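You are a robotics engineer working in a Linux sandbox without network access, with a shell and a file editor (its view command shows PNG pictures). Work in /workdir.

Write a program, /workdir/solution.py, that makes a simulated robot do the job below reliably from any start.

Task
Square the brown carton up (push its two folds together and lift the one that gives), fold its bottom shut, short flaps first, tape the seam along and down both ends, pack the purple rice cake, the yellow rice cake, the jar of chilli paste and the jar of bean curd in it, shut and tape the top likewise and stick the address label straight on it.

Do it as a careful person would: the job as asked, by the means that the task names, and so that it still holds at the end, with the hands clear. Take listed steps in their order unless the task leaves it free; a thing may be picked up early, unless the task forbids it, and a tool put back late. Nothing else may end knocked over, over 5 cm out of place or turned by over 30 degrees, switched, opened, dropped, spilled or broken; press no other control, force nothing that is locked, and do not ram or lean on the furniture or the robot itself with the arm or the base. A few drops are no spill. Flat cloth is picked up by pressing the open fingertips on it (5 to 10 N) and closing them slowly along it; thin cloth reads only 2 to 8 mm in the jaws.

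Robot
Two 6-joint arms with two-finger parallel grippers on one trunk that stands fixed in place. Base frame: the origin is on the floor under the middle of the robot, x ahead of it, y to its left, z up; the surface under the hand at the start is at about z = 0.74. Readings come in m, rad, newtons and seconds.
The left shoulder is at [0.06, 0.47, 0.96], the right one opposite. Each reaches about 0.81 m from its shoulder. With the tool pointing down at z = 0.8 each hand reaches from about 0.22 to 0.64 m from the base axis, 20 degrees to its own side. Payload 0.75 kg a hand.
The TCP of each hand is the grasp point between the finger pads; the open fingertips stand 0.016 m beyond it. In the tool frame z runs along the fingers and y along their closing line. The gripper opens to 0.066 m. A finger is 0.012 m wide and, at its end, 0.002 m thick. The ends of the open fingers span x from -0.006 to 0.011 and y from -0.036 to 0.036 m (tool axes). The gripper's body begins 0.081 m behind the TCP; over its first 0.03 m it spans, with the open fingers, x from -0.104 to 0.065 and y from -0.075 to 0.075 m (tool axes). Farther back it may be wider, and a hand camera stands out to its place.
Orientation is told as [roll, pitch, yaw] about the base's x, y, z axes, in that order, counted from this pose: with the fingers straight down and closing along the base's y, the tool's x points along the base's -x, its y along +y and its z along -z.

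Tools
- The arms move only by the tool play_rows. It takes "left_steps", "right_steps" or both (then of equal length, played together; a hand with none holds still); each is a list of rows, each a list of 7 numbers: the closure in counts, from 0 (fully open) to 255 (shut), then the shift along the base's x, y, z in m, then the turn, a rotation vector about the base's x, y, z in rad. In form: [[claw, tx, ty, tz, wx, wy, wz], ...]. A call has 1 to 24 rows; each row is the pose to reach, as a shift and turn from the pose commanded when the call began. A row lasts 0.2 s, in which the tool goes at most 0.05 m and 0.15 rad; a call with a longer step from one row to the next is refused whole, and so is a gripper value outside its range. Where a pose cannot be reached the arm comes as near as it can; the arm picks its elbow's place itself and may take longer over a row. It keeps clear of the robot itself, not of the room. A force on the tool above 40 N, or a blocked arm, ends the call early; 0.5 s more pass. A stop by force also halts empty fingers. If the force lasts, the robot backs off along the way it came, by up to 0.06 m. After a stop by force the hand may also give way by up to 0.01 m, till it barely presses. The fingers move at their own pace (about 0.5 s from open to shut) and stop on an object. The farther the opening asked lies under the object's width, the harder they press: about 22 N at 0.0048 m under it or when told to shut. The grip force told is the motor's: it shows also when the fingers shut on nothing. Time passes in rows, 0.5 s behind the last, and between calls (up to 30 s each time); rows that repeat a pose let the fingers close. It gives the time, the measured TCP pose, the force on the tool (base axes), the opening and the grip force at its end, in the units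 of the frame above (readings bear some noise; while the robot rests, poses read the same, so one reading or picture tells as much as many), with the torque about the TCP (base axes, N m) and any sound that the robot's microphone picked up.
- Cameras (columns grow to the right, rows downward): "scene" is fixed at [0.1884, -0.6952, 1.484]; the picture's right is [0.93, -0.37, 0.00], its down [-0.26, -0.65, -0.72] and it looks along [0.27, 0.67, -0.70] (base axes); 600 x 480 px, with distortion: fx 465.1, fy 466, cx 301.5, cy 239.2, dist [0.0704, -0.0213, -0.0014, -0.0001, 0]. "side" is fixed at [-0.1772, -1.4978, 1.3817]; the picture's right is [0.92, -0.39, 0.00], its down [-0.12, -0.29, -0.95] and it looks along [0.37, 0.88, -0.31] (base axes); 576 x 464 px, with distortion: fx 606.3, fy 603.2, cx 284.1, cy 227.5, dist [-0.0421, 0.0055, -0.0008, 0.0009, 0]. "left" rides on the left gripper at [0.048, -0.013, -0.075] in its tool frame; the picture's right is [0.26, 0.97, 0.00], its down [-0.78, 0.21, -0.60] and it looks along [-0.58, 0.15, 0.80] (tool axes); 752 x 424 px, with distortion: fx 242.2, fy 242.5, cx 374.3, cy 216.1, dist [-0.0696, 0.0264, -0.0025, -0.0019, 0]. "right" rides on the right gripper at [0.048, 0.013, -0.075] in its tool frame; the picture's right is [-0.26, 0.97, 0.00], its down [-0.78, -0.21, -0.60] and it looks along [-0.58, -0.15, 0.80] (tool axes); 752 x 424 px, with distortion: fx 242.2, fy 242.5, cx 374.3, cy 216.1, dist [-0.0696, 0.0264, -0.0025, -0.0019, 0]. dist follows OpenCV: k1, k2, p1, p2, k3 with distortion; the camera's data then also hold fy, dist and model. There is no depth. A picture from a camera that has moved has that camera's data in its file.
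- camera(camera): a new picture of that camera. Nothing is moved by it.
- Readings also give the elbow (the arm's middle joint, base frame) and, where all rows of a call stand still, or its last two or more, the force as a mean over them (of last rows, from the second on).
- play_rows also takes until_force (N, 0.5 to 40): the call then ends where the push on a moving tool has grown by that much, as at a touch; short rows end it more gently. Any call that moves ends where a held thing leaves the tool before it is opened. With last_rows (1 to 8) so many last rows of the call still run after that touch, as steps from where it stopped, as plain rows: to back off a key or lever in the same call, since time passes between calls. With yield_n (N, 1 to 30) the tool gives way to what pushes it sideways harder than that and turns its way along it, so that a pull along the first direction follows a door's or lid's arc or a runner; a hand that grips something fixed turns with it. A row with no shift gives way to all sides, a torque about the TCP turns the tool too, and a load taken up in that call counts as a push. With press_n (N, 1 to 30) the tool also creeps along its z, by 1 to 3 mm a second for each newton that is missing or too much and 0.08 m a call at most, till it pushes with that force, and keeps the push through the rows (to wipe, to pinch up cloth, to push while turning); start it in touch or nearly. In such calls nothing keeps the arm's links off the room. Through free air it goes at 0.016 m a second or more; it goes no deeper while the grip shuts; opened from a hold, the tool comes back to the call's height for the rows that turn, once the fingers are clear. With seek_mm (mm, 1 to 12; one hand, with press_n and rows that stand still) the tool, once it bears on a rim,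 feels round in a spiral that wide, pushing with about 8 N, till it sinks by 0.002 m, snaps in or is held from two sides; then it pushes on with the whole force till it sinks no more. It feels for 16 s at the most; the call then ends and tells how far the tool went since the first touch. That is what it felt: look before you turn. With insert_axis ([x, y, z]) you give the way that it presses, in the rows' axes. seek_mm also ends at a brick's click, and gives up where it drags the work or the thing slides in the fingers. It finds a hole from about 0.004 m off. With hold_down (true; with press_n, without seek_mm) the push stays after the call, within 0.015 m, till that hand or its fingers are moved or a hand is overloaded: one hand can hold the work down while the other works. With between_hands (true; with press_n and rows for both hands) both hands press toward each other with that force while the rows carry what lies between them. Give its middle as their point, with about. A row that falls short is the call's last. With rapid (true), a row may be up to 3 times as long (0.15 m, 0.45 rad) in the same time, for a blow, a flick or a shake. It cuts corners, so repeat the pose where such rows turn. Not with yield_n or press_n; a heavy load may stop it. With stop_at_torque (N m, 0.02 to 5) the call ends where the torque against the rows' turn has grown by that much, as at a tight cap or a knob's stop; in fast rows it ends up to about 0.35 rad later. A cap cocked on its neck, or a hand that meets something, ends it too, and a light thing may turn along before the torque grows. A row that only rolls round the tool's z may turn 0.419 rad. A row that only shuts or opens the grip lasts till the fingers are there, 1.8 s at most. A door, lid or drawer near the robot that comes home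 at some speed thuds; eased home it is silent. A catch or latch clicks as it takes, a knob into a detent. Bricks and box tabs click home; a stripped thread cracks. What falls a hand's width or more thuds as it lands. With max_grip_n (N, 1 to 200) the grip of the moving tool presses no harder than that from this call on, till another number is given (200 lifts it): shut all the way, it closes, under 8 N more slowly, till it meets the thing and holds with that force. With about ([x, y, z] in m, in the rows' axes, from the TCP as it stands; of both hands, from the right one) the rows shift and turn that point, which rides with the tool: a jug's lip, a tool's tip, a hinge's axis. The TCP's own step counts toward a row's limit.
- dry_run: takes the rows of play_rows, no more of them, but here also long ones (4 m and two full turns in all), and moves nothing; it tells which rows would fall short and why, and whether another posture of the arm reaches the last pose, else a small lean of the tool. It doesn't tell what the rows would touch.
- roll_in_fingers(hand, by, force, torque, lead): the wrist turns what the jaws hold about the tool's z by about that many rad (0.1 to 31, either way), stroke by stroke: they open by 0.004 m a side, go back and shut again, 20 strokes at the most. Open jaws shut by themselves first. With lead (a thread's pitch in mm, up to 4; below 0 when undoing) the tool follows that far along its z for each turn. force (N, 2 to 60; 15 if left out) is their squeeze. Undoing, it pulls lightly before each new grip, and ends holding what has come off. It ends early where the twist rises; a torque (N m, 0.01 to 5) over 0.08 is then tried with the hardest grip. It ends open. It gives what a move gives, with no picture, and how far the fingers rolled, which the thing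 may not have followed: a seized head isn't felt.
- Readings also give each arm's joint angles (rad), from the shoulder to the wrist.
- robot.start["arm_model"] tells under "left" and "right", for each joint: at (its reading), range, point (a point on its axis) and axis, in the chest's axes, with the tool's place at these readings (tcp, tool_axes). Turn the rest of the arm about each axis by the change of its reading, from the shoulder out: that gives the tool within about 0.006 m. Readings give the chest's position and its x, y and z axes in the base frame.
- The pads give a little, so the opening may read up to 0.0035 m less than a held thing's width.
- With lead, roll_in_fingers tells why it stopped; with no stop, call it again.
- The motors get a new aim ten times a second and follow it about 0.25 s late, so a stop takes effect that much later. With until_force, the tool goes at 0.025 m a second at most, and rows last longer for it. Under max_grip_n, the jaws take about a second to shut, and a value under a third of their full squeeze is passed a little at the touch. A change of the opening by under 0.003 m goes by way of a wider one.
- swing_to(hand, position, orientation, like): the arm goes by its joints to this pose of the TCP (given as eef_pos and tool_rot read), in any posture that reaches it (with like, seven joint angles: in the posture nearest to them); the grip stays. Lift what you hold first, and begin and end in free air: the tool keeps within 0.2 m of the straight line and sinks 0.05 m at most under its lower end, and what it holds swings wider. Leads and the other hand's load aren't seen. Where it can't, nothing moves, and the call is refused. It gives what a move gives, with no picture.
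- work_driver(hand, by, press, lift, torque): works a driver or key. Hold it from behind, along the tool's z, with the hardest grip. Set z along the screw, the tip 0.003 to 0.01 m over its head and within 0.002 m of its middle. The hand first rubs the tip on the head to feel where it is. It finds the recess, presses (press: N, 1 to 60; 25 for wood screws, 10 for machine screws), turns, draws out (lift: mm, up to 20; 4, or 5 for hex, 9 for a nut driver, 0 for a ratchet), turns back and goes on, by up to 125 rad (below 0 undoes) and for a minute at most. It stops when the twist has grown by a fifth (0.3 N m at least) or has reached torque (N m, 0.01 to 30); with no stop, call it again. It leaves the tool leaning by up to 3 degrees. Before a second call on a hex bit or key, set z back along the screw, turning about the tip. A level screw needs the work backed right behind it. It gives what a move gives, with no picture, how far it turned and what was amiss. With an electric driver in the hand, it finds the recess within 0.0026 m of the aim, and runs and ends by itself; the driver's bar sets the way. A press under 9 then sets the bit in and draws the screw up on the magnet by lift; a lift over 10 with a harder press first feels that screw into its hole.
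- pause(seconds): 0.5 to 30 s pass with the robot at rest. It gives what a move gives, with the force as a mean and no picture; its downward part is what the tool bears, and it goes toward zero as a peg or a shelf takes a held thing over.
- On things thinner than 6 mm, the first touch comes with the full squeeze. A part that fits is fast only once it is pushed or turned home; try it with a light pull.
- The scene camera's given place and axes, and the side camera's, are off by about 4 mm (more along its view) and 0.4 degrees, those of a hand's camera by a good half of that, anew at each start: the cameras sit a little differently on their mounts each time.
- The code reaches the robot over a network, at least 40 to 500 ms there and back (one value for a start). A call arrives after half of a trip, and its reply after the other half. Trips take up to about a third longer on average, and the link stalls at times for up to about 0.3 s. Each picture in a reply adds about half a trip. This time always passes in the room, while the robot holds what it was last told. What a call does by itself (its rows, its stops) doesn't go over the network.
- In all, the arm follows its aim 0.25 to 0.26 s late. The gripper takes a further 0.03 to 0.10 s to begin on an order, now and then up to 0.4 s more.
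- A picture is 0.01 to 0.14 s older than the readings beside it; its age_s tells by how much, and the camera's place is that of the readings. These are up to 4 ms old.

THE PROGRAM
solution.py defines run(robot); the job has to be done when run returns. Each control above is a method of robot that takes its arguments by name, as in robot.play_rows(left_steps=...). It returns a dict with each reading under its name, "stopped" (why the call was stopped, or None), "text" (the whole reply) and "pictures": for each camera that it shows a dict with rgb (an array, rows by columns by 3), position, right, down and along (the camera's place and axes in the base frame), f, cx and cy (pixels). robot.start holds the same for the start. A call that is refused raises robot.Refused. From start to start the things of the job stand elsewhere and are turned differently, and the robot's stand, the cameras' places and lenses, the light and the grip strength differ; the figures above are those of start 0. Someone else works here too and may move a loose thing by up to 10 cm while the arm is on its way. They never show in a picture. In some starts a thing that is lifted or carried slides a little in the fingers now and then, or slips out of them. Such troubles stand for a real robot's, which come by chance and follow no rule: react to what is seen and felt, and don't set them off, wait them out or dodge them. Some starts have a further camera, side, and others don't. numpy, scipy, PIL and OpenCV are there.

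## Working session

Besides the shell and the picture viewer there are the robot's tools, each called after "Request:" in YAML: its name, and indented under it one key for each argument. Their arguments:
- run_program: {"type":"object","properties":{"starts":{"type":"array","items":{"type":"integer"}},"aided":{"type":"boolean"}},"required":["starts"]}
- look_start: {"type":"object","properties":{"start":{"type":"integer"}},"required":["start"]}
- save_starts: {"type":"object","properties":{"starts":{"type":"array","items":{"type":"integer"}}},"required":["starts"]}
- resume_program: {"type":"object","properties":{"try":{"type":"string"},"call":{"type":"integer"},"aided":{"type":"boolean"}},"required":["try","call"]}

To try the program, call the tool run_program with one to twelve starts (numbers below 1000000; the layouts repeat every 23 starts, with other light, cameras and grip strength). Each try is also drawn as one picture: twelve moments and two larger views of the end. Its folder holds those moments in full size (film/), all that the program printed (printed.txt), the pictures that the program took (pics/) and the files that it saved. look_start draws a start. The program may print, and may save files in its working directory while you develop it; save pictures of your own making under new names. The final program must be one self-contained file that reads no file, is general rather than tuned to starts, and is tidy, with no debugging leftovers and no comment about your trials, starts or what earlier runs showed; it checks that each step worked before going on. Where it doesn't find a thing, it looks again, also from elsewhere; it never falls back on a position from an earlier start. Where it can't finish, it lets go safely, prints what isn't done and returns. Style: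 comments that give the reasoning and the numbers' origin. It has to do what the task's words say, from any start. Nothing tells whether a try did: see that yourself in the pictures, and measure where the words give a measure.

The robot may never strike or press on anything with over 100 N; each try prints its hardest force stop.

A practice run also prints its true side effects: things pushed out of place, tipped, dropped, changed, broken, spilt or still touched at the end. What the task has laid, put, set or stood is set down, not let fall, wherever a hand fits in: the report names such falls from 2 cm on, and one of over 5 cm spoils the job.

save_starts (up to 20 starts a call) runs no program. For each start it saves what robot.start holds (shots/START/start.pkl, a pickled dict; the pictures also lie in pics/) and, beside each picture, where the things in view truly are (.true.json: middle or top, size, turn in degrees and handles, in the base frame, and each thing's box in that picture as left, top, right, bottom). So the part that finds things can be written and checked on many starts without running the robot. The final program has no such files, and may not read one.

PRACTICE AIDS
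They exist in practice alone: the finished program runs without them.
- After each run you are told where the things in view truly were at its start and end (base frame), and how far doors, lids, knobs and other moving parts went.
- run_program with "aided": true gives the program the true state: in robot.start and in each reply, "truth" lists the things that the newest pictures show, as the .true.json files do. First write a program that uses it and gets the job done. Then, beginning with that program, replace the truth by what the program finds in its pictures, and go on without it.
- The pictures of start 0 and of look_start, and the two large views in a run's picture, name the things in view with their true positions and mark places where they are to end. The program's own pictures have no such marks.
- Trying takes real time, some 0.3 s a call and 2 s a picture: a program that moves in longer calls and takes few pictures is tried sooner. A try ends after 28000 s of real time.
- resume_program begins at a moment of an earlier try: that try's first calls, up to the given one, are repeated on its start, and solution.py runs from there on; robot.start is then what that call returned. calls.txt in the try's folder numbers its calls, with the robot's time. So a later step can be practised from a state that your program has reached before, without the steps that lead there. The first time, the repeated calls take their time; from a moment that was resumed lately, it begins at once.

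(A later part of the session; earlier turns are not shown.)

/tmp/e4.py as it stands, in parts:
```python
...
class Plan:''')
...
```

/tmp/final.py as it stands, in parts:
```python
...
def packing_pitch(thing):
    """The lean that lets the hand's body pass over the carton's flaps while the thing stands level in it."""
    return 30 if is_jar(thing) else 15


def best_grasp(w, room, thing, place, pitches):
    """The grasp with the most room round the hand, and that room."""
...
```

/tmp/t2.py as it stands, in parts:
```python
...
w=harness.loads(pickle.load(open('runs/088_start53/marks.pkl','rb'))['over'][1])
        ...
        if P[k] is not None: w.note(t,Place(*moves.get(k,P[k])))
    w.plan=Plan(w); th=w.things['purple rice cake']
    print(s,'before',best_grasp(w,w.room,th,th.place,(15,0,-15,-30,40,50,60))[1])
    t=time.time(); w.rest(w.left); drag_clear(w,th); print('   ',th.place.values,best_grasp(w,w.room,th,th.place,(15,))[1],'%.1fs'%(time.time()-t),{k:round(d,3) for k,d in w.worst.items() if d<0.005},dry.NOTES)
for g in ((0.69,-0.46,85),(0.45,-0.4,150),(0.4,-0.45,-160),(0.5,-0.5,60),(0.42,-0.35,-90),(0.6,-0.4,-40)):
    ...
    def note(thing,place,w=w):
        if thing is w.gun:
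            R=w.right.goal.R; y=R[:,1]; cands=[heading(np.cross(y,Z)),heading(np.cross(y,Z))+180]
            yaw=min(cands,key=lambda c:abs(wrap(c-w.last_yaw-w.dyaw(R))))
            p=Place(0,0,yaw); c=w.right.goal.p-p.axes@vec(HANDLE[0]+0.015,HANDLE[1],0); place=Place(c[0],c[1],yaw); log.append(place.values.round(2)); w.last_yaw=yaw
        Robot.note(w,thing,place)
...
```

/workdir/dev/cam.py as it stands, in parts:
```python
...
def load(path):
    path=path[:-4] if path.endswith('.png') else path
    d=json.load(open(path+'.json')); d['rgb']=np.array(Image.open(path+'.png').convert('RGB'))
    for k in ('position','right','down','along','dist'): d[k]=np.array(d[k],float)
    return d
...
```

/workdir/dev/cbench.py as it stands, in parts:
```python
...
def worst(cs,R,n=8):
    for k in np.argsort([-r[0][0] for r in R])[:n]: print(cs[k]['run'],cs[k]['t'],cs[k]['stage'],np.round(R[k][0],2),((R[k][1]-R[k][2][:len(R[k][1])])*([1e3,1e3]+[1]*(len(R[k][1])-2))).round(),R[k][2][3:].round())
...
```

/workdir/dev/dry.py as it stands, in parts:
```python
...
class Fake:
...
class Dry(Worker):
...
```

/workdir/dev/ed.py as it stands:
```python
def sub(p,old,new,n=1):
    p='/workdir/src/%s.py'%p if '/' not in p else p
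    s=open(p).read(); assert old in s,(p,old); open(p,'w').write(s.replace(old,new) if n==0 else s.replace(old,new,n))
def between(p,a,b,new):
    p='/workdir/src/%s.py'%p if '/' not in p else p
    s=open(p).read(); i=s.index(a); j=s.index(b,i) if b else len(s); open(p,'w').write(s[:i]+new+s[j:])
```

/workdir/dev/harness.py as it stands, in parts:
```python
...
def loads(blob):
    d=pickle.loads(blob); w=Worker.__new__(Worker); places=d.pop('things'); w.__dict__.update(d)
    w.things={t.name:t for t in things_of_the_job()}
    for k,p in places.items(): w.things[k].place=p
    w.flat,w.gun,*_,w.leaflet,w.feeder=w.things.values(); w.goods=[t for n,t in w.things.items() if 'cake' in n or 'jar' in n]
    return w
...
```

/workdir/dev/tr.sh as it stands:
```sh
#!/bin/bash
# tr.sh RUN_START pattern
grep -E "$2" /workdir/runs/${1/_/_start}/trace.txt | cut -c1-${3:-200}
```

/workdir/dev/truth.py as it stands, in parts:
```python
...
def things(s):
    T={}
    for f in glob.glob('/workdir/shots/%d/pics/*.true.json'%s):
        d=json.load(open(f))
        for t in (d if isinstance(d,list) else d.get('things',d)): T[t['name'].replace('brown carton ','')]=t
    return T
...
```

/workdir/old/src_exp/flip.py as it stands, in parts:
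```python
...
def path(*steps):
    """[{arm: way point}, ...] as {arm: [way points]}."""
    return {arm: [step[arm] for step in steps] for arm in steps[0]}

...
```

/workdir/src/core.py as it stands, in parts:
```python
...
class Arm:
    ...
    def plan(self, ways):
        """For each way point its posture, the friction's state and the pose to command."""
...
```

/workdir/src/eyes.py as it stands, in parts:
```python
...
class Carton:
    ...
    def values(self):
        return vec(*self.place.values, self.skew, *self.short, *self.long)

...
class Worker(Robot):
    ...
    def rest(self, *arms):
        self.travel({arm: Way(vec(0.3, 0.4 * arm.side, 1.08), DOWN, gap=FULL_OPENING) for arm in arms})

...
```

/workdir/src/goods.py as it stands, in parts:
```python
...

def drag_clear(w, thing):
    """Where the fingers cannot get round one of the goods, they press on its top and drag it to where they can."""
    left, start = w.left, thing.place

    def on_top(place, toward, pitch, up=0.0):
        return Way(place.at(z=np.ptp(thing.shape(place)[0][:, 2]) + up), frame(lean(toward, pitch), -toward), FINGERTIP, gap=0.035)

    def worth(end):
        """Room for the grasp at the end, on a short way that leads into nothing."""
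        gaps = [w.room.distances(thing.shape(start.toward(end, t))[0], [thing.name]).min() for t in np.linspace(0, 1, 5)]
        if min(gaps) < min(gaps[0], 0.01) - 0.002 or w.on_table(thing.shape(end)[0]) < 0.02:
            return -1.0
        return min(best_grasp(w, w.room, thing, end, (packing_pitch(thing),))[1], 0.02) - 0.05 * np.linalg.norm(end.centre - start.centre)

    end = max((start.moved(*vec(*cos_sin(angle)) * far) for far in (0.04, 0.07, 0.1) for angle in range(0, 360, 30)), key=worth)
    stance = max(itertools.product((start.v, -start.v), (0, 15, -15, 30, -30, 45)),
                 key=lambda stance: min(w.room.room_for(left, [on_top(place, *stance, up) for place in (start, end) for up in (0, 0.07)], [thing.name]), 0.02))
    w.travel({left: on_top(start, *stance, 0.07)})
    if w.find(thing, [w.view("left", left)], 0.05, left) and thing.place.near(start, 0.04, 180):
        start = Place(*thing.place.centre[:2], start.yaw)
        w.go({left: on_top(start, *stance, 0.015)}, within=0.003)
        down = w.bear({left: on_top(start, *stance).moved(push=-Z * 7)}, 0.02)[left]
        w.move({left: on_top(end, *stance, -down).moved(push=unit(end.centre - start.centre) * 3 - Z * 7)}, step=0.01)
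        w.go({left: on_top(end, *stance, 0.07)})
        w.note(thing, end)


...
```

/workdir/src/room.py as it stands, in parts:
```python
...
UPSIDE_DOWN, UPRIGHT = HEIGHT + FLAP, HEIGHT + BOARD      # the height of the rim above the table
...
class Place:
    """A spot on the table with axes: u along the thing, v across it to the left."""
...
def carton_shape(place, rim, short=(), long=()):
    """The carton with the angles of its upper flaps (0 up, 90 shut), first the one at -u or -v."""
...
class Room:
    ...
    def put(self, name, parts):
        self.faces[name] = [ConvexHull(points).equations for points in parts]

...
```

```bash
cd /workdir; python - <<'EOF'
import sys; sys.path[:0]=['dev']
from ed import *
sub('goods','def drag_clear(w, thing):','def drag_clear(w, thing, pitches):')
sub('goods','min(best_grasp(w, w.room, thing, end, (packing_pitch(thing),))[1], 0.02)','min(best_grasp(w, w.room, thing, end, pitches)[1], 0.02)')
sub('goods','drag_clear(w, thing)\n','drag_clear(w, thing, pitches)\n')
sub('/tmp/t2.py','drag_clear(w,th)','drag_clear(w,th,(15,))')
sub('/tmp/t2.py',"w.plan=Plan(w); th=w.things['purple rice cake']","w.plan=Plan(w); th=w.things['purple rice cake']; w.note(w.flat,None); w.room.put('carton',carton_shape(w.plan.packing,UPRIGHT,(0,0),(-25,-25)))")
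EOF
python /tmp/t2.py | sed -n 3,10p; sed -n 1,400p src/square.py
```

```text
1 before -0.026999999999999896
    [ 0.257  0.248 90.   ] -0.026999999999999923 0.2s {('drag_clear', 'l', 'purple'): np.float64(-0.002)} []
1 before -0.004961524227066343
    [ 0.26   0.353 60.   ] -0.009020571971940294 0.1s {('drag_clear', 'l', 'purple'): np.float64(-0.001)} []
3 before -0.011659102942421335
    [0.4  0.31 0.  ] 0.02242781812747286 0.2s {('drag_clear', 'l', 'purple'): np.float64(-0.001)} []
3 before -0.012120701831402453
    [ 0.361  0.357 80.   ] 0.02165564816705521 0.2s {('drag_clear', 'l', 'purple'): np.float64(-0.001)} []
from goods import *

# ---------------------------------------------------------------- squaring the carton up


def see_flat(w):
    if not w.find(w.flat, w.stand_back(w.flat.place.centre * vec(0, 1, 1) + X * max(w.flat.place.centre[0], 0.36)), 0.2):
        raise Failed("the flat carton is not to be seen")


def slide_flat(w):
    """Slide the flat carton to its place under both hands' fingertips, which grip better than the table."""
    goal, gun = w.plan.flat, gun_shape(w.gun.place)

    def room_for_hands(place):
        return min(w.room.room_for(arm, [arm.eased(way)], [w.flat.name]) for arm, way in beside_the_folds(w, place).items())

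    for _ in range(4):
        start = w.flat.place
        if start.near(goal, 0.012, 4) and room_for_hands(start) > min(room_for_hands(goal) - 0.005, 0.006):
            return
        v = np.clip(0.43 - (start.centre[0] + goal.centre[0]) / 2, -0.09, 0.09)

        def fingers(place, height=0.0, force=0.0):
            return {arm: Way(place.at(-apart * arm.side, v, 0.011 + height), frame(lean(unit(place.v + place.u * arm.side), 20), -place.v),
                             FINGERTIP, -Z * force, 0.03) for arm in w.arms}

        for apart in (0.165, 0.14, 0.115):
            if all(w.room.room_for(arm, [arm.eased(way)], [w.flat.name]) > 0.012 for arm, way in fingers(start).items()):
                break
        # Sideways first or last, whichever keeps farther from the gun.
        corner = max((start.toward(goal, 0.5), Place(start.centre[0], *goal.values[1:]), Place(*start.values[:1], goal.centre[1], start.yaw)),
                     key=lambda place: min(separation(flat_shape(place.toward(end, t)), gun) for end in (start, goal) for t in (0, 0.5, 0.9)))
        w.travel(fingers(start, 0.06))
        w.go(fingers(start, 0.01))
        sunk = w.bear(fingers(start, 0.004, 6), 0.02)
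        w.move([{arm: way.moved(-Z * (sunk[arm] + 0.002)) for arm, way in fingers(place, 0.004, 6).items()} for place in (corner, goal)],
               step=0.012, swing=0.03)
        w.go({arm: Way(arm.point(FINGERTIP) + Z * 0.05, arm.goal.R, FINGERTIP) for arm in w.arms})
        w.note(w.flat, goal)
        see_flat(w)
    if not w.flat.place.near(goal, 0.015, 5):
        raise Failed("the flat carton would not slide to its place")


def at_the_foot(w, heel, angle, force=0.0):
    """The left fingertips as a stop for the left wall's foot; the hand leans away as the wall rises."""
    u, tilt = w.tube[0].u, np.interp(angle, [36, 80], [6, 50])
    return Way(heel + u * 0.012 * (1 - cos_sin(tilt)[0]), frame(lean(u, tilt), -u), HEEL, u * force, 0.03)


def part_the_layers(w, rise):
    """Squeeze the two folds and lift the right one, which gives.

    The layers part only if a fingertip's corner bears on the crease itself, `rise` above the table."""
    left, right = w.arms
    for _ in range(3):
        planned = w.flat.place
        w.travel(beside_the_folds(w, planned, 0.1))
        if w.find(w.flat, w.look(*w.arms), 0.2) and w.flat.place.near(planned, 0.015, 4):
            break
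        slide_flat(w)
    flat = w.flat.place
    u, ready = flat.u, beside_the_folds(w, flat)
    axes = {arm: way.R for arm, way in ready.items()}
    w.go(beside_the_folds(w, flat, 0.01), within=0.003)
    w.bear({arm: way.moved(push=-Z * 9) for arm, way in ready.items()}, 0.014)
    near, far = left.point(TOE) + u * 0.013, right.point(TOE) - u * 0.013 + Z * rise
    w.move({left: Way(near, axes[left], TOE, -Z * 4), right: Way(far, axes[right], TOE)}, step=0.005)
    w.go({right: right.goal}, within=0.0012)

    def squeeze(force, lift):
        return {left: Way(near, axes[left], TOE, u * force - Z * 4),
                right: Way(far + Z * lift - u * lift ** 2 / 0.45, axes[right], TOE, -u * force)}

    # The hands follow their push until the folds stop them.
    for _ in range(5):
        w.move(squeeze(7, 0), step=0.004, hold=1)
        closed = (left.point(TOE) - near) @ u, (right.point(TOE) - far) @ u
        near, far = near + u * closed[0], far + u * closed[1]
        span = np.linalg.norm(right.point(TOE) - left.point(TOE))
        if closed[0] - closed[1] < 0.004 and span < FLAT[0] + 0.01 and right.force @ u > 4 or span < FLAT[0] - 0.03:
            break
    for force, lift in ((9, 0.02), (14, 0.035), (19, 0.045), (14, 0.06)):
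        w.move(squeeze(force, lift), step=0.01)
    # With the fold 0.06 m up, a carton that has opened is 0.007 m shorter than one that only tilts.
    if not 0.003 < span - np.linalg.norm(right.point(TOE) - left.point(TOE)) < 0.02:
        w.move([squeeze(7, 0.02), squeeze(0, 0)], step=0.01)
        raise Failed("the carton's layers did not part")
    w.tube = Place(*(far - u * (WIDTH + LENGTH / 2))[:2], flat.yaw), 22


def fold_at(place, angle):
    """The upper right fold of the carton on its side."""
    c, s = cos_sin(angle)
    return place.at(LENGTH / 2 + WIDTH * c, 0, WIDTH * s + BOARD)


def in_the_crease(place, angle, force=0.0):
    """The corners of the right fingertips in the groove of the upper right fold."""
    c, s = cos_sin(angle)
    u = place.u
    return Way(fold_at(place, angle) - Z * 0.002, frame(lean(-u, 15), u), TOE, ((Z * c - u * s) * 0.5 - (u * c + Z * s)) * force, 0.03)


def astride_the_fold(place, angle, force=0.0, down=0.0, above=0.007):
    """The open right hand with one finger behind the right wall, to push it, and the other over the top."""
    u, tilt = place.u, np.interp(angle, [90, 135], [25, 3])
    inside = np.interp(angle, [65, 90], [0.073, 0.06])
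    return Way(fold_at(place, angle) - u * inside + Z * above, frame(lean(-u, tilt), -place.v), vec(0, FULL_OPENING / 2, 0.016),
               (Z * cos_sin(angle)[0] * 0.5 - u) * force - Z * down, FULL_OPENING)


def take_hold(w):
    """Put the hands to a carton that stands part of the way open."""
    (place, angle), (left, right) = w.tube, w.arms

    def beside(out, up):
        return {left: at_the_foot(w, place.at(-LENGTH / 2 - 0.01 - out, 0, up), angle),
                right: astride_the_fold(place, angle).moved(place.u * wide + Z * up)}

    # The outer finger comes down as far beyond the fold as the gun allows.
    for wide in (0.04, 0.033, 0.026, 0.02):
        if w.room.room_for(right, [right.eased(beside(0, 0)[right])], ["carton"]) > 0.003:
            break
    w.travel(beside(0.02, 0.07))
    w.go(beside(0.018, 0.008), within=0.003)
    w.bear({left: beside(0.015, 0)[left].moved(push=-Z * 9)}, 0.025)
    w.move({left: left.goal.moved(place.u * 0.015, push=-Z * 3), right: astride_the_fold(place, angle, 2)}, step=0.005)


def raise_the_walls(w, right_hand, last):
    """Swing the right fold up about the crease below it, while the left fingers keep the carton from leaving.

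    They also push the carton along, so that the left hand has room to lean back."""
    (start, first), (left, right) = w.tube, w.arms
    u = start.u
    heel = left.point(HEEL) + Z * 0.0025 - at_the_foot(w, np.zeros(3), first).at
    slide = max((w.plan.squared.centre - start.centre) @ u, 0.005)
    for count, angle in enumerate(np.linspace(min(first + 6, last), last, 8)):
        slid = slide * min(count / 3, 1)
        w.tube = start.moved(u=slid), angle
        if not w.move({left: at_the_foot(w, heel + u * slid, angle, 4), right: right_hand(*w.tube, np.interp(angle, [28, 45], [5, 3]))}, step=0.01):
            raise Failed("the carton jammed as it was raised")


def leave_the_foot(w):
    u, clear = w.tube[0].u, w.left.goal.moved(push=Z * 0)
    w.go({w.left: [clear.moved(Z * 0.015 - u * 0.01), clear.moved(Z * 0.08 - u * 0.05),
                   Way(clear.at + Z * 0.17 - u * 0.19, frame(lean(u, 40), -u), HEEL)]})


def open_up(w):
    """Raise the walls once and let them back: they stay far enough open for a better hold."""
    raise_the_walls(w, in_the_crease, 80)
    w.robot.pause(seconds=2)
    place = w.tube[0]
    w.move({w.right: [in_the_crease(place, angle, 1) for angle in (70, 60, 50, 40, 32)]}, step=0.015)
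    w.go({w.right: w.right.goal.moved(place.u * 0.025 + Z * 0.04, push=Z * 0)})
    leave_the_foot(w)
    w.tube = place, 32


def overbend(w):
    """Push the walls on to where their creases stop, at 135 degrees: held there, they spring back to square.

    The right hand presses on the top, so that friction holds the carton when the left hand has to leave."""
    right = w.right
    raise_the_walls(w, astride_the_fold, 90)
    place = w.tube[0].moved(u=-right.behind() @ w.tube[0].u)

    def on_the_top(angle, down=0.0, drive=0.0):
        return astride_the_fold(place, angle, drive, down, height)

    height = 0.0
    height = -w.bear({right: on_the_top(92, 10, 1.5)}, 0.03)[right] - 0.002
    w.move({right: on_the_top(93, 13, 2)})
    leave_the_foot(w)
    w.move({right: [on_the_top(*stage) for stage in ((100, 13, 1.5), (110, 11, 1), (120, 9, 1), (128, 7, 1), (133, 7, 0.5))]}, step=0.01)
    w.bear({right: on_the_top(134, 8)}, 0.03)
    w.robot.pause(seconds=8)
    place = place.moved(u=-right.behind() @ place.u)
    w.move({right: [on_the_top(angle, 4) for angle in (125, 115, 105, 95, 89)]}, step=0.01)
    w.go({right: on_the_top(89).moved(Z * 0.045 + place.u * 0.015)})
    w.tube = place, 90


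def see_tube(w, views=None):
    """Measure the place and the walls' angle of the carton on its side."""
    place, angle = w.tube
    w.room.put("carton", tube_shape(place, angle))
    views = views or w.stand_back(place.at(z=0.1))
    fit = w.fit_carton(views, lambda x, y, yaw, angle: tube_shape(Place(x, y, yaw), angle),
                       [(*place.values, guess) for guess in (angle, 55, 20)], (0.02, 0.02, 5, 10))
    w.tube = Place(*fit.values[:3]), fit.values[3]
    return w.tube


def square_up(w):
    rises = itertools.cycle((0.0035, 0.002, 0.005, 0.003))
    for _ in range(7):
        if w.tube and see_tube(w)[1] > 78:
            return
        if w.tube and w.tube[1] > 10:
            take_hold(w)
            overbend(w)
            continue
        if w.tube:
            w.note(w.flat, w.tube[0].moved(u=WIDTH / 2))
            w.room.drop("carton")
            w.tube = None
        slide_flat(w)
        try:
            part_the_layers(w, next(rises))
        except Failed:
            w.withdraw()
            see_flat(w)
            continue
        w.note(w.flat, None)
        open_up(w)
    raise Failed("the carton does not stay square")


def push_tube_away(w):
    """Push the carton on its side away from the arms' plate, with both hands' fingertips at the edge of its upper flap."""
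    start = w.tube[0]
    end = Place(w.plan.squared.centre[0], start.centre[1], -90)

    def behind(place, back=0.0, up=0.0):
        return {arm: Way(place.at(-arm.side * 0.08, -FLAT[1] / 2 - 0.004 - back, WIDTH - 0.01 + up),
                         frame(lean(place.u * arm.side, 15), -place.v), FINGERTIP, gap=0.0) for arm in w.arms}

    w.travel(behind(start, 0.015, 0.05))
    w.go([behind(start, 0.015), behind(start), behind(start.toward(end, 0.5)), behind(end), behind(end, 0.015), behind(end, 0.015, 0.05)], step=0.008)
    w.tube = end, w.tube[1]
    see_tube(w)


def stand_on_its_top(w):
    """Lift the carton by both short bottom flaps; it swings down and is set on its top flaps."""
    end, grip = w.plan.standing, -0.119

    def pinch(place, v, height, turned=0.0, gap=None, back=0.0):
        """The left wrist can follow less than half of the carton's turn."""
        return {arm: Way(place.at(-arm.side * LENGTH / 2, v, height) - R[:, 2] * back, R, gap=gap)
                for arm, part in zip(w.arms, (0.44, 1)) for R in [turn(place.u, -turned * part) @ frame(lean(place.v, 48), -place.v)]}

    for _ in range(3):
        # The hands' cameras stand out 0.095 m behind the pinch and have to stay in front of the arms' plate;
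        # so the fingers also come in high.
        if min(way.p[0] for way in pinch(w.tube[0], grip, 0).values()) < SLAB[:, 0].max() + 0.1:
            push_tube_away(w)
        place, angle = w.tube
        start = place.moved(u=0.1 / np.tan(np.radians(angle)))
        w.travel(pinch(start, -0.14, 0.2, 0, 0.05, 0.04))
        w.go([pinch(start, grip, 0.126, back=0.045), pinch(start, grip, 0.126), pinch(start, grip, 0.095)], within=0.002)
        # The right hand turns the carton; the left grip is so light that its flap turns between the pads.
        w.move(pinch(start, grip, 0.095, gap=0.0), hold=5, max_grip_n=2)
        w.grip(w.right, 0.0, max_grip_n=15)
        # The turn keeps just behind what the rise allows, so the far end skims the table.
        w.move([pinch(start.toward(end, t), grip * (1 - t), height, turned) for t, height, turned in
                ((0.1, 0.15, 10), (0.3, 0.22, 28), (0.6, 0.27, 52), (0.85, 0.29, 70), (1, 0.29, 84))], step=0.02)
        w.grip(w.right, 0.0, max_grip_n=2)
        standing = HEIGHT / 2 + FLAP + 0.0055 - grip
        w.move(pinch(end, 0, standing, 84), step=0.01)
        w.move(pinch(end, 0, standing, 84, 0.03), hold=2, max_grip_n=200)
        w.go(pinch(end, 0, standing, 70, back=0.05))
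        w.carton = Carton(end, UPSIDE_DOWN)
        w.expect()
        views = w.stand_back(w.carton.at())
        try:
            w.see_carton(views)
            return
        except Failed:
            see_tube(w, views)
    raise Failed("the carton could not be stood on its top")
```

```bash
cd /workdir; cat > /tmp/t3.py <<'EOF'
import sys; sys.path[:0]=['dev','src']
import dry
from dry import *
from job import *
import harness
for run,mv in (('088_start47',None),('088_start49',None)):
    M=pickle.load(open('runs/%s/marks.pkl'%run,'rb')); k=list(M)[-1]; w=harness.loads(M[k][1])
    print(run,k,{n:t.place and t.place.values.round(3) for n,t in w.things.items()})
EOF
python /tmp/t3.py; dev/tr.sh 088_47 'find|TRY|fail|Trouble' 160 | tail -5;  dev/tr.sh 088_49 'find|TRY|fail|Trouble' 160 | tail -5
```

```text
088_start47 over {'flat carton': None, 'tape gun': array([ 0.432, -0.413, 17.012]), 'purple rice cake': array([0.44, 0.44, 0.  ]), 'yellow rice cake': array([  0.328,   0.338, -94.235]), 'jar of chilli paste': array([0.58, 0.44, 0.  ]), 'jar of bean curd': array([ 0.549,  0.157, -0.078]), 'leaflet': array([ 0.826, -0.164,  0.   ]), 'label feeder': array([ 0.52 ,  0.295, -0.499])}
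088_start49 over {'flat carton': None, 'tape gun': array([ 0.475, -0.404, 13.607]), 'purple rice cake': array([0.416, 0.369, 5.517]), 'yellow rice cake': array([  0.376,   0.306, -20.314]), 'jar of chilli paste': array([0.38, 0.46, 0.  ]), 'jar of bean curd': array([0.669, 0.16 , 0.864]), 'leaflet': array([ 0.734, -0.1  , -4.   ]), 'label feeder': array([ 0.561,  0.295, -0.952])}
 865 find yellow rice cake [  0.24   0.32 -94.23] err -15,-2,3 220/1.00
 868 #516 find_again:273 l p297.8,316.1,738.1 e-2,0,-2 F0,0,0 w66
 868 find yellow rice cake [  0.25   0.32 -94.53] err -4,-2,2 219/1.00
 870 #519 find_again:273 l p297.7,316.1,738.0 e-2,0,-2 F1,0,0 w66
 870 find yellow rice cake [ 0.24  0.32 85.28] err -16,-2,2 219/1.00
 714 find purple rice cake [  0.41   0.33 -30.49] err -6,3,3 187/0.97
 716 #448 find_again:273 l p413.7,335.2,737.0 e2,3,-3 F-2,1,-1 w66
 716 find purple rice cake [  0.41   0.33 -31.16] err -5,4,2 199/0.97
 718 #451 find_again:273 l p413.8,334.7,737.4 e1,2,-3 F-2,1,0 w66
 718 find purple rice cake [  0.41   0.33 -30.47] err -6,3,3 204/0.97
```

```bash
cd /workdir; cat > /tmp/t3.py <<'EOF'
import sys; sys.path[:0]=['dev','src']
import dry
from dry import *
from job import *
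import harness
for run,name,mv,gone in (('088_start47','yellow rice cake',(0.245,0.32,85),['purple rice cake']),('088_start49','purple rice cake',(0.41,0.335,-30),[])):
    M=pickle.load(open('runs/%s/marks.pkl'%run,'rb')); k=list(M)[-1]; w0=harness.loads(M[k][1])
    w=Dry(Fake(1)); w.worst={}; w.busy=[]; w.table=w0.table; dry.NOTES=[]; w.plan=w0.plan
    for n,t in w0.things.items():
        if t.place and n not in gone: w.note(w.things[n],t.place)
    w.room.put('carton',carton_shape(w.plan.packing,UPRIGHT,(0,0),(-25,-25)))
    th=w.things[name]; w.note(th,Place(*mv)); P=(15,15,0,-15,-30,40,50,60)
    print('before',best_grasp(w,w.room,th,th.place,P)[1])
    w.rest(w.left); drag_clear(w,th,P); print('   ',th.place.values,best_grasp(w,w.room,th,th.place,P)[1],{k:round(d,3) for k,d in w.worst.items() if d<0.005},dry.NOTES)
EOF
python /tmp/t3.py
```

```text
before -0.03756179418716156
    [ 0.315  0.314 85.   ] 0.023857177820615125 {('drag_clear', 'l', 'yellow'): np.float64(-0.002)} []
before -0.015483802222194804
    [  0.471   0.37  -30.   ] 0.023857177820615125 {('drag_clear', 'l', 'purple'): np.float64(-0.003)} []
```

```bash
cd /workdir; cp dev/stub.py solution.py; cat solution.py; mkdir -p old; cp -r src old/src_089
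```

```text
import sys; sys.path.insert(0,'/workdir/dev')
from watch import *
def run(robot):
    watch()
    run_stages(robot,STAGES,Worker)
```

Request:
run_program:
  starts: [36,37,41,43,47,48,49,51,53,52,54,55]
  aided: true

```text
start 36: the program ran to its end; ended at 525 s after 303 calls; force stops 0; side effects: none; picture: runs/089_start36/film.png
truly, at the start (base frame, m): brown carton middle [0.441, -0.014, 0.742], turned -83.0 degrees; purple rice cake middle [0.27, 0.199, 0.758], turned 12.0 degrees; brown carton inside top [0.392, -0.021, 0.828], turned -83.0 degrees; yellow rice cake middle [0.38, 0.374, 0.758], turned -60.0 degrees; jar of chilli paste middle [0.399, 0.171, 0.769], turned -7.0 degrees; jar of bean curd middle [0.602, 0.141, 0.769], turned -151.0 degrees; address label middle [0.541, 0.32, 0.815], turned -81.0 degrees; brown carton left bottom flap middle [0.342, 0.008, 0.749], turned to 0.0 degrees (shut 90.0, open 0.0); brown carton front bottom flap middle [0.343, -0.027, 0.742], turned to 0.0 degrees (shut 90.0, open 0.0); brown carton left wall middle [0.437, 0.02, 0.749], turned to 2.0 degrees (shut 90.0, open 0.0); brown carton back bottom flap middle [0.364, -0.195, 0.752], turned to 0.0 degrees (shut 90.0, open 0.0); brown carton back wall middle [0.463, -0.183, 0.752], turned to 178.0 degrees (shut 90.0, open 0.0); brown carton right bottom flap middle [0.373, -0.23, 0.745], turned to -0.0 degrees (shut 90.0, open 0.0); label feeder middle [0.567, 0.324, 0.777], turned -81.0 degrees; brown carton left top flap middle [0.531, 0.032, 0.749], turned to 0.0 degrees (shut 90.0, open 0.0); brown carton right wall middle [0.467, -0.218, 0.745], turned to 2.0 degrees (shut 90.0, open 0.0)
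truly, at the end (base frame, m): brown carton middle [0.303, -0.04, 0.881], turned -28.0 degrees; purple rice cake middle [0.289, 0.459, 0.758], turned 148.0 degrees; brown carton inside top [0.343, 0.037, 0.931], turned -28.0 degrees; yellow rice cake middle [0.38, 0.374, 0.758], turned -60.0 degrees; jar of chilli paste middle [0.393, 0.173, 0.769], turned -6.0 degrees; jar of bean curd middle [0.413, 0.458, 0.769], turned -173.0 degrees; address label middle [0.541, 0.32, 0.815], turned -81.0 degrees; brown carton left bottom flap middle [0.273, 0.056, 0.976], turned to 1.0 degrees (shut 90.0, open 0.0); brown carton front bottom flap middle [0.293, -0.059, 0.974], turned to -30.3 degrees (shut 90.0, open 0.0); brown carton back bottom flap middle [0.46, 0.044, 0.98], turned to -7.5 degrees (shut 90.0, open 0.0); brown carton left wall middle [0.273, 0.057, 0.881], turned to 53.9 degrees (shut 90.0, open 0.0); brown carton right bottom flap middle [0.487, -0.057, 0.976], turned to 1.2 degrees (shut 90.0, open 0.0); brown carton back wall middle [0.457, 0.039, 0.881], turned to 126.1 degrees (shut 90.0, open 0.0); brown carton right wall middle [0.487, -0.058, 0.881], turned to 53.9 degrees (shut 90.0, open 0.0); brown carton left top flap middle [0.273, 0.057, 0.787], turned to -0.2 degrees (shut 90.0, open 0.0); brown carton front top flap middle [0.303, -0.039, 0.783], turned to 0.5 degrees (shut 90.0, open 0.0)
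truly, parts that move: brown carton left bottom flap turns from 90 (shut) to 0 (open) degrees: 0 at the start, 0 to 11 on the way, 1 at the end; brown carton front bottom flap turns from 90 (shut) to 0 (open) degrees: 0 at the start, -60.3 to 1.6 on the way, -30.3 at the end; brown carton left wall turns from 90 (shut) to 0 (open) degrees: 2 at the start, 2 to 135 on the way, 53.9 at the end; brown carton back bottom flap turns from 90 (shut) to 0 (open) degrees: 0 at the start, -25.5 to 1 on the way, -7.5 at the end; brown carton back wall turns from 90 (shut) to 0 (open) degrees: 178 at the start, 45 to 178 on the way, 126.1 at the end; brown carton right bottom flap turns from 90 (shut) to 0 (open) degrees: -0 at the start, -3.2 to 7.7 on the way, 1.2 at the end; brown carton left top flap turns from 90 (shut) to 0 (open) degrees: 0 at the start, -0.2 to 0 on the way, -0.2 at the end; brown carton right wall turns from 90 (shut) to 0 (open) degrees: 2 at the start, 2 to 135 on the way, 53.9 at the end
survey@7   22 find jar of bean curd [0.6  0.16 0.79] err -2,15,0 77/1.00
  47 find purple rice cake [  0.26   0.19 -61.66] err -10,-8,16 36/0.92
clear@33   93 find flat carton [  0.43  -0.07 -98.77] err 1,19,0 428/0.99
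 117 (part_the_layers:89) the carton's layers did not part
 179 (part_the_layers:89) the carton's layers did not part
square@186 stand@206  472 (fit_carton:318) the carton does not look as it should
 472 carton fit FAILED [  0.384  -0.067 -88.557   5.807  -2.063   0.01  -31.303 -13.843] {'name': 'brown carton', 'centre': [0.303, -0.04, 0.881], 'size': [0.24, 0.111, 0.004], 'yaw': -28.0, 'tilt': 90, 'foot_top_z': [0.826, 0.937]} bbf=-8 bw=126 fbf=-30 ftf=0 lbf=1 ltf=-0 lw=54 rbf=1 rw=54
 472 FAILED in bottom  fold:160 eyes:365 eyes:318
 494 (fit_carton:318) the carton does not look as it should
 494 carton fit FAILED [  0.384  -0.067 -88.557   5.807  -2.063   0.01  -31.303 -13.843] {'name': 'brown carton', 'centre': [0.303, -0.04, 0.881], 'size': [0.24, 0.111, 0.004], 'yaw': -28.0, 'tilt': 90, 'foot_top_z': [0.826, 0.937]} bbf=-8 bw=126 fbf=-30 ftf=0 lbf=1 ltf=-0 lw=54 rbf=1 rw=54
 494 FAILED in bottom  fold:160 eyes:365 eyes:318
 513 (fit_carton:318) the carton does not look as it should
 513 carton fit FAILED [  0.384  -0.067 -88.557   5.807  -2.063   0.01  -31.303 -13.843] {'name': 'brown carton', 'centre': [0.303, -0.04, 0.881], 'size': [0.24, 0.111, 0.004], 'yaw': -28.0, 'tilt': 90, 'foot_top_z': [0.826, 0.937]} bbf=-8 bw=126 fbf=-30 ftf=0 lbf=1 ltf=-0 lw=54 rbf=1 rw=54
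 513 FAILED in bottom  fold:160 eyes:365 eyes:318

start 37: the program ran to its end; ended at 60 s after 43 calls; force stops 0; side effects: none; picture: runs/089_start37/film.png
truly, at the start (base frame, m): brown carton middle [0.369, -0.099, 0.742], turned -96.0 degrees; purple rice cake middle [0.296, 0.112, 0.758], turned 103.0 degrees; brown carton inside top [0.319, -0.094, 0.828], turned -96.0 degrees; yellow rice cake middle [0.406, 0.332, 0.758], turned 145.0 degrees; jar of chilli paste middle [0.331, 0.205, 0.769], turned -95.0 degrees; jar of bean curd middle [0.616, 0.048, 0.769], turned 50.0 degrees; address label middle [0.56, 0.173, 0.815], turned -64.0 degrees; brown carton left wall middle [0.372, -0.064, 0.749], turned to 2.0 degrees (shut 90.0, open 0.0); brown carton left bottom flap middle [0.278, -0.055, 0.749], turned to 0.0 degrees (shut 90.0, open 0.0); label feeder middle [0.584, 0.184, 0.777], turned -64.0 degrees; brown carton front bottom flap middle [0.27, -0.089, 0.742], turned to 0.0 degrees (shut 90.0, open 0.0); brown carton left top flap middle [0.467, -0.074, 0.749], turned to 0.0 degrees (shut 90.0, open 0.0); brown carton front top flap middle [0.467, -0.109, 0.742], turned to 0.0 degrees (shut 90.0, open 0.0); brown carton back wall middle [0.352, -0.268, 0.752], turned to 178.0 degrees (shut 90.0, open 0.0); brown carton back bottom flap middle [0.253, -0.258, 0.752], turned to 0.0 degrees (shut 90.0, open 0.0); brown carton right wall middle [0.348, -0.304, 0.745], turned to 2.0 degrees (shut 90.0, open 0.0)
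truly, at the end (base frame, m): purple rice cake middle [0.32, 0.362, 0.758], turned 146.0 degrees; brown carton inside top [0.319, -0.094, 0.828], turned -96.0 degrees; yellow rice cake middle [0.406, 0.332, 0.758], turned 145.0 degrees; jar of chilli paste middle [0.331, 0.205, 0.769], turned -95.0 degrees; jar of bean curd middle [0.668, 0.051, 0.769], turned 48.0 degrees; address label middle [0.56, 0.173, 0.815], turned -64.0 degrees; label feeder middle [0.584, 0.184, 0.777], turned -64.0 degrees; brown carton left top flap middle [0.467, -0.074, 0.749], turned to 0.0 degrees (shut 90.0, open 0.0); brown carton left wall middle [0.372, -0.064, 0.749], turned to 2.0 degrees (shut 90.0, open 0.0); brown carton front top flap middle [0.467, -0.109, 0.742], turned to 0.0 degrees (shut 90.0, open 0.0); brown carton left bottom flap middle [0.278, -0.055, 0.749], turned to 0.0 degrees (shut 90.0, open 0.0); brown carton right wall middle [0.348, -0.304, 0.745], turned to 2.0 degrees (shut 90.0, open 0.0); brown carton back wall middle [0.352, -0.268, 0.752], turned to 178.0 degrees (shut 90.0, open 0.0); brown carton front bottom flap middle [0.27, -0.089, 0.742], turned to 0.0 degrees (shut 90.0, open 0.0); brown carton right bottom flap middle [0.254, -0.294, 0.745], turned to -0.0 degrees (shut 90.0, open 0.0); brown carton back bottom flap middle [0.253, -0.258, 0.752], turned to 0.0 degrees (shut 90.0, open 0.0)
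truly, parts that move: brown carton left wall turns from 90 (shut) to 0 (open) degrees: 2 at the start, 2 to 2 on the way, 2 at the end; brown carton left bottom flap turns from 90 (shut) to 0 (open) degrees: 0 at the start, 0 to 0 on the way, 0 at the end; brown carton front bottom flap turns from 90 (shut) to 0 (open) degrees: 0 at the start, 0 to 0 on the way, 0 at the end; brown carton left top flap turns from 90 (shut) to 0 (open) degrees: 0 at the start, 0 to 0 on the way, 0 at the end; brown carton front top flap turns from 90 (shut) to 0 (open) degrees: 0 at the start, 0 to 0 on the way, 0 at the end; brown carton back wall turns from 90 (shut) to 0 (open) degrees: 178 at the start, 178 to 178 on the way, 178 at the end; brown carton back bottom flap turns from 90 (shut) to 0 (open) degrees: 0 at the start, 0 to 0 on the way, 0 at the end; brown carton right wall turns from 90 (shut) to 0 (open) degrees: 2 at the start, 2 to 2 on the way, 2 at the end
survey@7   39 FAILED in clear Failed('the left hand cannot reach [0.671 0.063 0.883]') goods:205 goods:193 goods:136 goods:117 room:189 core:209
  48 FAILED in clear Failed('the left hand cannot reach [0.671 0.047 0.883]') goods:205 goods:193 goods:136 goods:117 room:189 core:209
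  57 FAILED in clear Failed('the left hand cannot reach [0.67  0.049 0.883]') goods:205 goods:193 goods:136 goods:117 room:189 core:209

start 41: the program ran to its end; ended at 468 s after 264 calls; force stops 0; side effects: none; picture: runs/089_start41/film.png
truly, at the start (base frame, m): brown carton middle [0.445, -0.087, 0.742], turned -93.0 degrees; purple rice cake middle [0.39, 0.151, 0.758], turned -66.0 degrees; brown carton inside top [0.396, -0.084, 0.828], turned -93.0 degrees; yellow rice cake middle [0.421, 0.276, 0.758], turned -50.0 degrees; jar of chilli paste middle [0.503, 0.155, 0.769], turned -78.0 degrees; jar of bean curd middle [0.634, 0.094, 0.769], turned 152.0 degrees; address label middle [0.598, 0.243, 0.815], turned -73.0 degrees; brown carton left bottom flap middle [0.352, -0.047, 0.749], turned to 0.0 degrees (shut 90.0, open 0.0); brown carton front bottom flap middle [0.347, -0.082, 0.742], turned to 0.0 degrees (shut 90.0, open 0.0); brown carton left wall middle [0.447, -0.052, 0.749], turned to 2.0 degrees (shut 90.0, open 0.0); brown carton back bottom flap middle [0.338, -0.251, 0.752], turned to 0.0 degrees (shut 90.0, open 0.0); label feeder middle [0.623, 0.251, 0.777], turned -73.0 degrees; brown carton back wall middle [0.437, -0.256, 0.752], turned to 178.0 degrees (shut 90.0, open 0.0); brown carton right bottom flap middle [0.34, -0.287, 0.745], turned to -0.0 degrees (shut 90.0, open 0.0); brown carton left top flap middle [0.542, -0.056, 0.749], turned to 0.0 degrees (shut 90.0, open 0.0); brown carton right wall middle [0.435, -0.292, 0.745], turned to 2.0 degrees (shut 90.0, open 0.0)
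truly, at the end (base frame, m): brown carton middle [0.294, 0.057, 0.872], turned -52.0 degrees; purple rice cake middle [0.362, 0.383, 0.758], turned -59.0 degrees; brown carton inside top [0.343, 0.096, 0.949], turned -52.0 degrees; yellow rice cake middle [0.421, 0.276, 0.758], turned -50.0 degrees; jar of chilli paste middle [0.461, 0.199, 0.769], turned -108.0 degrees; jar of bean curd middle [0.634, 0.094, 0.769], turned 152.0 degrees; address label middle [0.598, 0.243, 0.815], turned -73.0 degrees; brown carton back bottom flap middle [0.429, 0.087, 1.025], turned to -12.3 degrees (shut 90.0, open 0.0); brown carton left bottom flap middle [0.27, 0.157, 0.99], turned to -1.2 degrees (shut 90.0, open 0.0); brown carton right bottom flap middle [0.419, -0.036, 0.99], turned to 1.0 degrees (shut 90.0, open 0.0); brown carton front bottom flap middle [0.249, 0.023, 0.947], turned to -35.9 degrees (shut 90.0, open 0.0); brown carton back wall middle [0.45, 0.104, 0.931], turned to 110.6 degrees (shut 90.0, open 0.0); brown carton left wall middle [0.297, 0.177, 0.902], turned to 69.4 degrees (shut 90.0, open 0.0); brown carton right wall middle [0.446, -0.016, 0.901], turned to 69.4 degrees (shut 90.0, open 0.0); brown carton left top flap middle [0.324, 0.199, 0.813], turned to -0.9 degrees (shut 90.0, open 0.0); brown carton back top flap middle [0.478, 0.125, 0.839], turned to 1.1 degrees (shut 90.0, open 0.0)
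truly, parts that move: brown carton left bottom flap turns from 90 (shut) to 0 (open) degrees: 0 at the start, -1.5 to 12.8 on the way, -1.2 at the end; brown carton front bottom flap turns from 90 (shut) to 0 (open) degrees: 0 at the start, -68.4 to 0.3 on the way, -35.9 at the end; brown carton left wall turns from 90 (shut) to 0 (open) degrees: 2 at the start, 2 to 135 on the way, 69.4 at the end; brown carton back bottom flap turns from 90 (shut) to 0 (open) degrees: 0 at the start, -28.2 to 0.3 on the way, -12.3 at the end; brown carton back wall turns from 90 (shut) to 0 (open) degrees: 178 at the start, 45 to 178 on the way, 110.6 at the end; brown carton right bottom flap turns from 90 (shut) to 0 (open) degrees: -0 at the start, -0.6 to 7.8 on the way, 1 at the end; brown carton left top flap turns from 90 (shut) to 0 (open) degrees: 0 at the start, -1.1 to 0 on the way, -0.9 at the end; brown carton right wall turns from 90 (shut) to 0 (open) degrees: 2 at the start, 2 to 135 on the way, 69.4 at the end
survey@7 clear@29 square@99 stand@120  424 (fit_carton:318) the carton does not look as it should
 424 carton fit FAILED [  0.4    -0.018 -32.009  25.91   -1.056  -1.89  -25.    -25.   ] {'name': 'brown carton', 'centre': [0.294, 0.057, 0.872], 'size': [0.24, 0.111, 0.004], 'yaw': -52.0, 'tilt': 69, 'foot_top_z': [0.819, 0.924]} bbf=-12 btf=1 bw=111 fbf=-36 lbf=-1 ltf=-1 lw=69 rbf=1 rw=69
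 424 FAILED in bottom  fold:162 fold:118 eyes:365 eyes:318
 441 (fit_carton:318) the carton does not look as it should
 441 carton fit FAILED [  0.4    -0.018 -32.009  25.91   -1.056  -1.89  -25.    -25.   ] {'name': 'brown carton', 'centre': [0.294, 0.057, 0.872], 'size': [0.24, 0.111, 0.004], 'yaw': -52.0, 'tilt': 69, 'foot_top_z': [0.819, 0.924]} bbf=-12 btf=1 bw=111 fbf=-36 lbf=-1 ltf=-1 lw=69 rbf=1 rw=69
 441 FAILED in bottom  fold:160 eyes:365 eyes:318
 459 (fit_carton:318) the carton does not look as it should
 459 carton fit FAILED [  0.4    -0.018 -32.009  25.91   -1.056  -1.89  -25.    -25.   ] {'name': 'brown carton', 'centre': [0.294, 0.057, 0.872], 'size': [0.24, 0.111, 0.004], 'yaw': -52.0, 'tilt': 69, 'foot_top_z': [0.819, 0.924]} bbf=-12 btf=1 bw=111 fbf=-36 lbf=-1 ltf=-1 lw=69 rbf=1 rw=69
 459 FAILED in bottom  fold:160 eyes:365 eyes:318

start 43: the program ran to its end; ended at 463 s after 283 calls; force stops 0; side effects: pc carton back bottom is still touched; pc carton front bottom is still touched; picture: runs/089_start43/film.png
truly, at the start (base frame, m): brown carton middle [0.473, 0.013, 0.742], turned -106.0 degrees; purple rice cake middle [0.328, 0.372, 0.758], turned -123.0 degrees; brown carton inside top [0.425, 0.026, 0.828], turned -106.0 degrees; yellow rice cake middle [0.391, 0.237, 0.758], turned 12.0 degrees; jar of chilli paste middle [0.282, 0.232, 0.769], turned 81.0 degrees; jar of bean curd middle [0.538, 0.193, 0.769], turned -71.0 degrees; address label middle [0.484, 0.337, 0.815], turned -96.0 degrees; brown carton front bottom flap middle [0.378, 0.04, 0.742], turned to 0.0 degrees (shut 90.0, open 0.0); brown carton back bottom flap middle [0.332, -0.124, 0.752], turned to 0.0 degrees (shut 90.0, open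 0.0); brown carton left bottom flap middle [0.391, 0.072, 0.749], turned to 0.0 degrees (shut 90.0, open 0.0); brown carton back wall middle [0.427, -0.151, 0.752], turned to 178.0 degrees (shut 90.0, open 0.0); brown carton right bottom flap middle [0.326, -0.159, 0.745], turned to -0.0 degrees (shut 90.0, open 0.0); brown carton left wall middle [0.483, 0.047, 0.749], turned to 2.0 degrees (shut 90.0, open 0.0); brown carton right wall middle [0.418, -0.185, 0.745], turned to 2.0 degrees (shut 90.0, open 0.0); brown carton front top flap middle [0.568, -0.014, 0.742], turned to 0.0 degrees (shut 90.0, open 0.0); brown carton left top flap middle [0.574, 0.021, 0.749], turned to 0.0 degrees (shut 90.0, open 0.0)
truly, at the end (base frame, m): brown carton middle [0.289, -0.14, 0.909], turned 19.0 degrees; purple rice cake middle [0.328, 0.372, 0.758], turned -123.0 degrees; brown carton inside top [0.256, -0.046, 0.909], turned 19.0 degrees; yellow rice cake middle [0.391, 0.237, 0.758], turned 12.0 degrees; jar of chilli paste middle [0.282, 0.232, 0.769], turned 81.0 degrees; jar of bean curd middle [0.538, 0.193, 0.769], turned -71.0 degrees; address label middle [0.484, 0.337, 0.815], turned -96.0 degrees; brown carton right bottom flap middle [0.273, -0.019, 1.052], turned to -1.1 degrees (shut 90.0, open 0.0); brown carton right wall middle [0.358, -0.038, 1.014], turned to 79.0 degrees (shut 90.0, open 0.0); brown carton back bottom flap middle [0.247, 0.072, 0.931], turned to -34.6 degrees (shut 90.0, open 0.0); brown carton front bottom flap middle [0.2, -0.131, 0.949], turned to -16.2 degrees (shut 90.0, open 0.0); brown carton right top flap middle [0.444, -0.059, 0.978], turned to -1.1 degrees (shut 90.0, open 0.0); brown carton back wall middle [0.325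, 0.029, 0.901], turned to 101.0 degrees (shut 90.0, open 0.0); brown carton front top flap middle [0.377, -0.162, 0.871], turned to -1.2 degrees (shut 90.0, open 0.0); brown carton back top flap middle [0.414, 0.008, 0.863], turned to 0.3 degrees (shut 90.0, open 0.0); brown carton left bottom flap middle [0.194, -0.056, 0.856], turned to 44.7 degrees (shut 90.0, open 0.0)
truly, parts that move: brown carton front bottom flap turns from 90 (shut) to 0 (open) degrees: 0 at the start, -34.1 to 1.3 on the way, -16.2 at the end; brown carton back bottom flap turns from 90 (shut) to 0 (open) degrees: 0 at the start, -69.3 to 22.9 on the way, -34.6 at the end; brown carton left bottom flap turns from 90 (shut) to 0 (open) degrees: 0 at the start, -5.4 to 88.2 on the way, 44.7 at the end; brown carton back wall turns from 90 (shut) to 0 (open) degrees: 178 at the start, 45 to 178 on the way, 101 at the end; brown carton right bottom flap turns from 90 (shut) to 0 (open) degrees: -0 at the start, -4.3 to 13.6 on the way, -1.1 at the end; brown carton left wall turns from 90 (shut) to 0 (open) degrees: 2 at the start, 2 to 135 on the way, 78.4 at the end; brown carton right wall turns from 90 (shut) to 0 (open) degrees: 2 at the start, 2 to 135 on the way, 79 at the end; brown carton front top flap turns from 90 (shut) to 0 (open) degrees: 0 at the start, -6.1 to 10.5 on the way, -1.2 at the end
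   6 find label feeder NOT FOUND [ 0.484  0.337 -6.   ]
survey@10 clear@10   64 (part_the_layers:89) the carton's layers did not part
 108 (part_the_layers:89) the carton's layers did not part
square@150 stand@166  351 ! bend_short_flaps:154 stopped in row 3 (right hand): the held thing left the tool; the commanded pose is now the measured one
 351 (bend_short_flaps:154) a hand met something on its way
 351 FAILED in bottom  fold:164 fold:154
 435 (fit_carton:318) the carton does not look as it should
 435 carton fit FAILED [  0.392  -0.07  -90.836  10.615   1.7    -1.643 -12.489 -36.869] {'name': 'brown carton', 'centre': [0.288, -0.14, 0.909], 'size': [0.24, 0.111, 0.004], 'yaw': 18.0, 'tilt': 102, 'foot_top_z': [0.78, 1.038]} bbf=-35 btf=0 bw=101 fbf=-16 ftf=-1 lbf=45 rbf=-1 rtf=-1 rw=79
 435 FAILED in bottom  fold:160 eyes:365 eyes:318
 453 (fit_carton:318) the carton does not look as it should
 453 carton fit FAILED [  0.392  -0.07  -90.836  10.615   1.7    -1.643 -12.489 -36.869] {'name': 'brown carton', 'centre': [0.289, -0.14, 0.909], 'size': [0.24, 0.111, 0.004], 'yaw': 19.0, 'tilt': 102, 'foot_top_z': [0.78, 1.038]} bbf=-35 btf=0 bw=101 fbf=-16 ftf=-1 lbf=45 rbf=-1 rtf=-1 rw=79
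 453 FAILED in bottom  fold:160 eyes:365 eyes:318

start 47: the program ran to its end; ended at 631 s after 357 calls; force stops 0; side effects: none; picture: runs/089_start47/film.png
truly, at the start (base frame, m): brown carton middle [0.49, -0.014, 0.742], turned -104.0 degrees; purple rice cake middle [0.335, 0.185, 0.758], turned -87.0 degrees; brown carton inside top [0.442, -0.001, 0.828], turned -104.0 degrees; yellow rice cake middle [0.326, 0.344, 0.758], turned 178.0 degrees; jar of chilli paste middle [0.465, 0.172, 0.769], turned -90.0 degrees; jar of bean curd middle [0.539, 0.163, 0.769], turned -117.0 degrees; address label middle [0.515, 0.285, 0.815], turned -90.0 degrees; label feeder middle [0.541, 0.285, 0.777], turned -90.0 degrees; brown carton back bottom flap middle [0.352, -0.154, 0.752], turned to 0.0 degrees (shut 90.0, open 0.0); brown carton right bottom flap middle [0.347, -0.189, 0.745], turned to -0.0 degrees (shut 90.0, open 0.0); brown carton front bottom flap middle [0.394, 0.011, 0.742], turned to 0.0 degrees (shut 90.0, open 0.0); brown carton back wall middle [0.447, -0.178, 0.752], turned to 178.0 degrees (shut 90.0, open 0.0); brown carton left bottom flap middle [0.406, 0.044, 0.749], turned to 0.0 degrees (shut 90.0, open 0.0); brown carton right wall middle [0.439, -0.212, 0.745], turned to 2.0 degrees (shut 90.0, open 0.0); brown carton left wall middle [0.498, 0.02, 0.749], turned to 2.0 degrees (shut 90.0, open 0.0); brown carton back top flap middle [0.543, -0.203, 0.752], turned to 0.0 degrees (shut 90.0, open 0.0)
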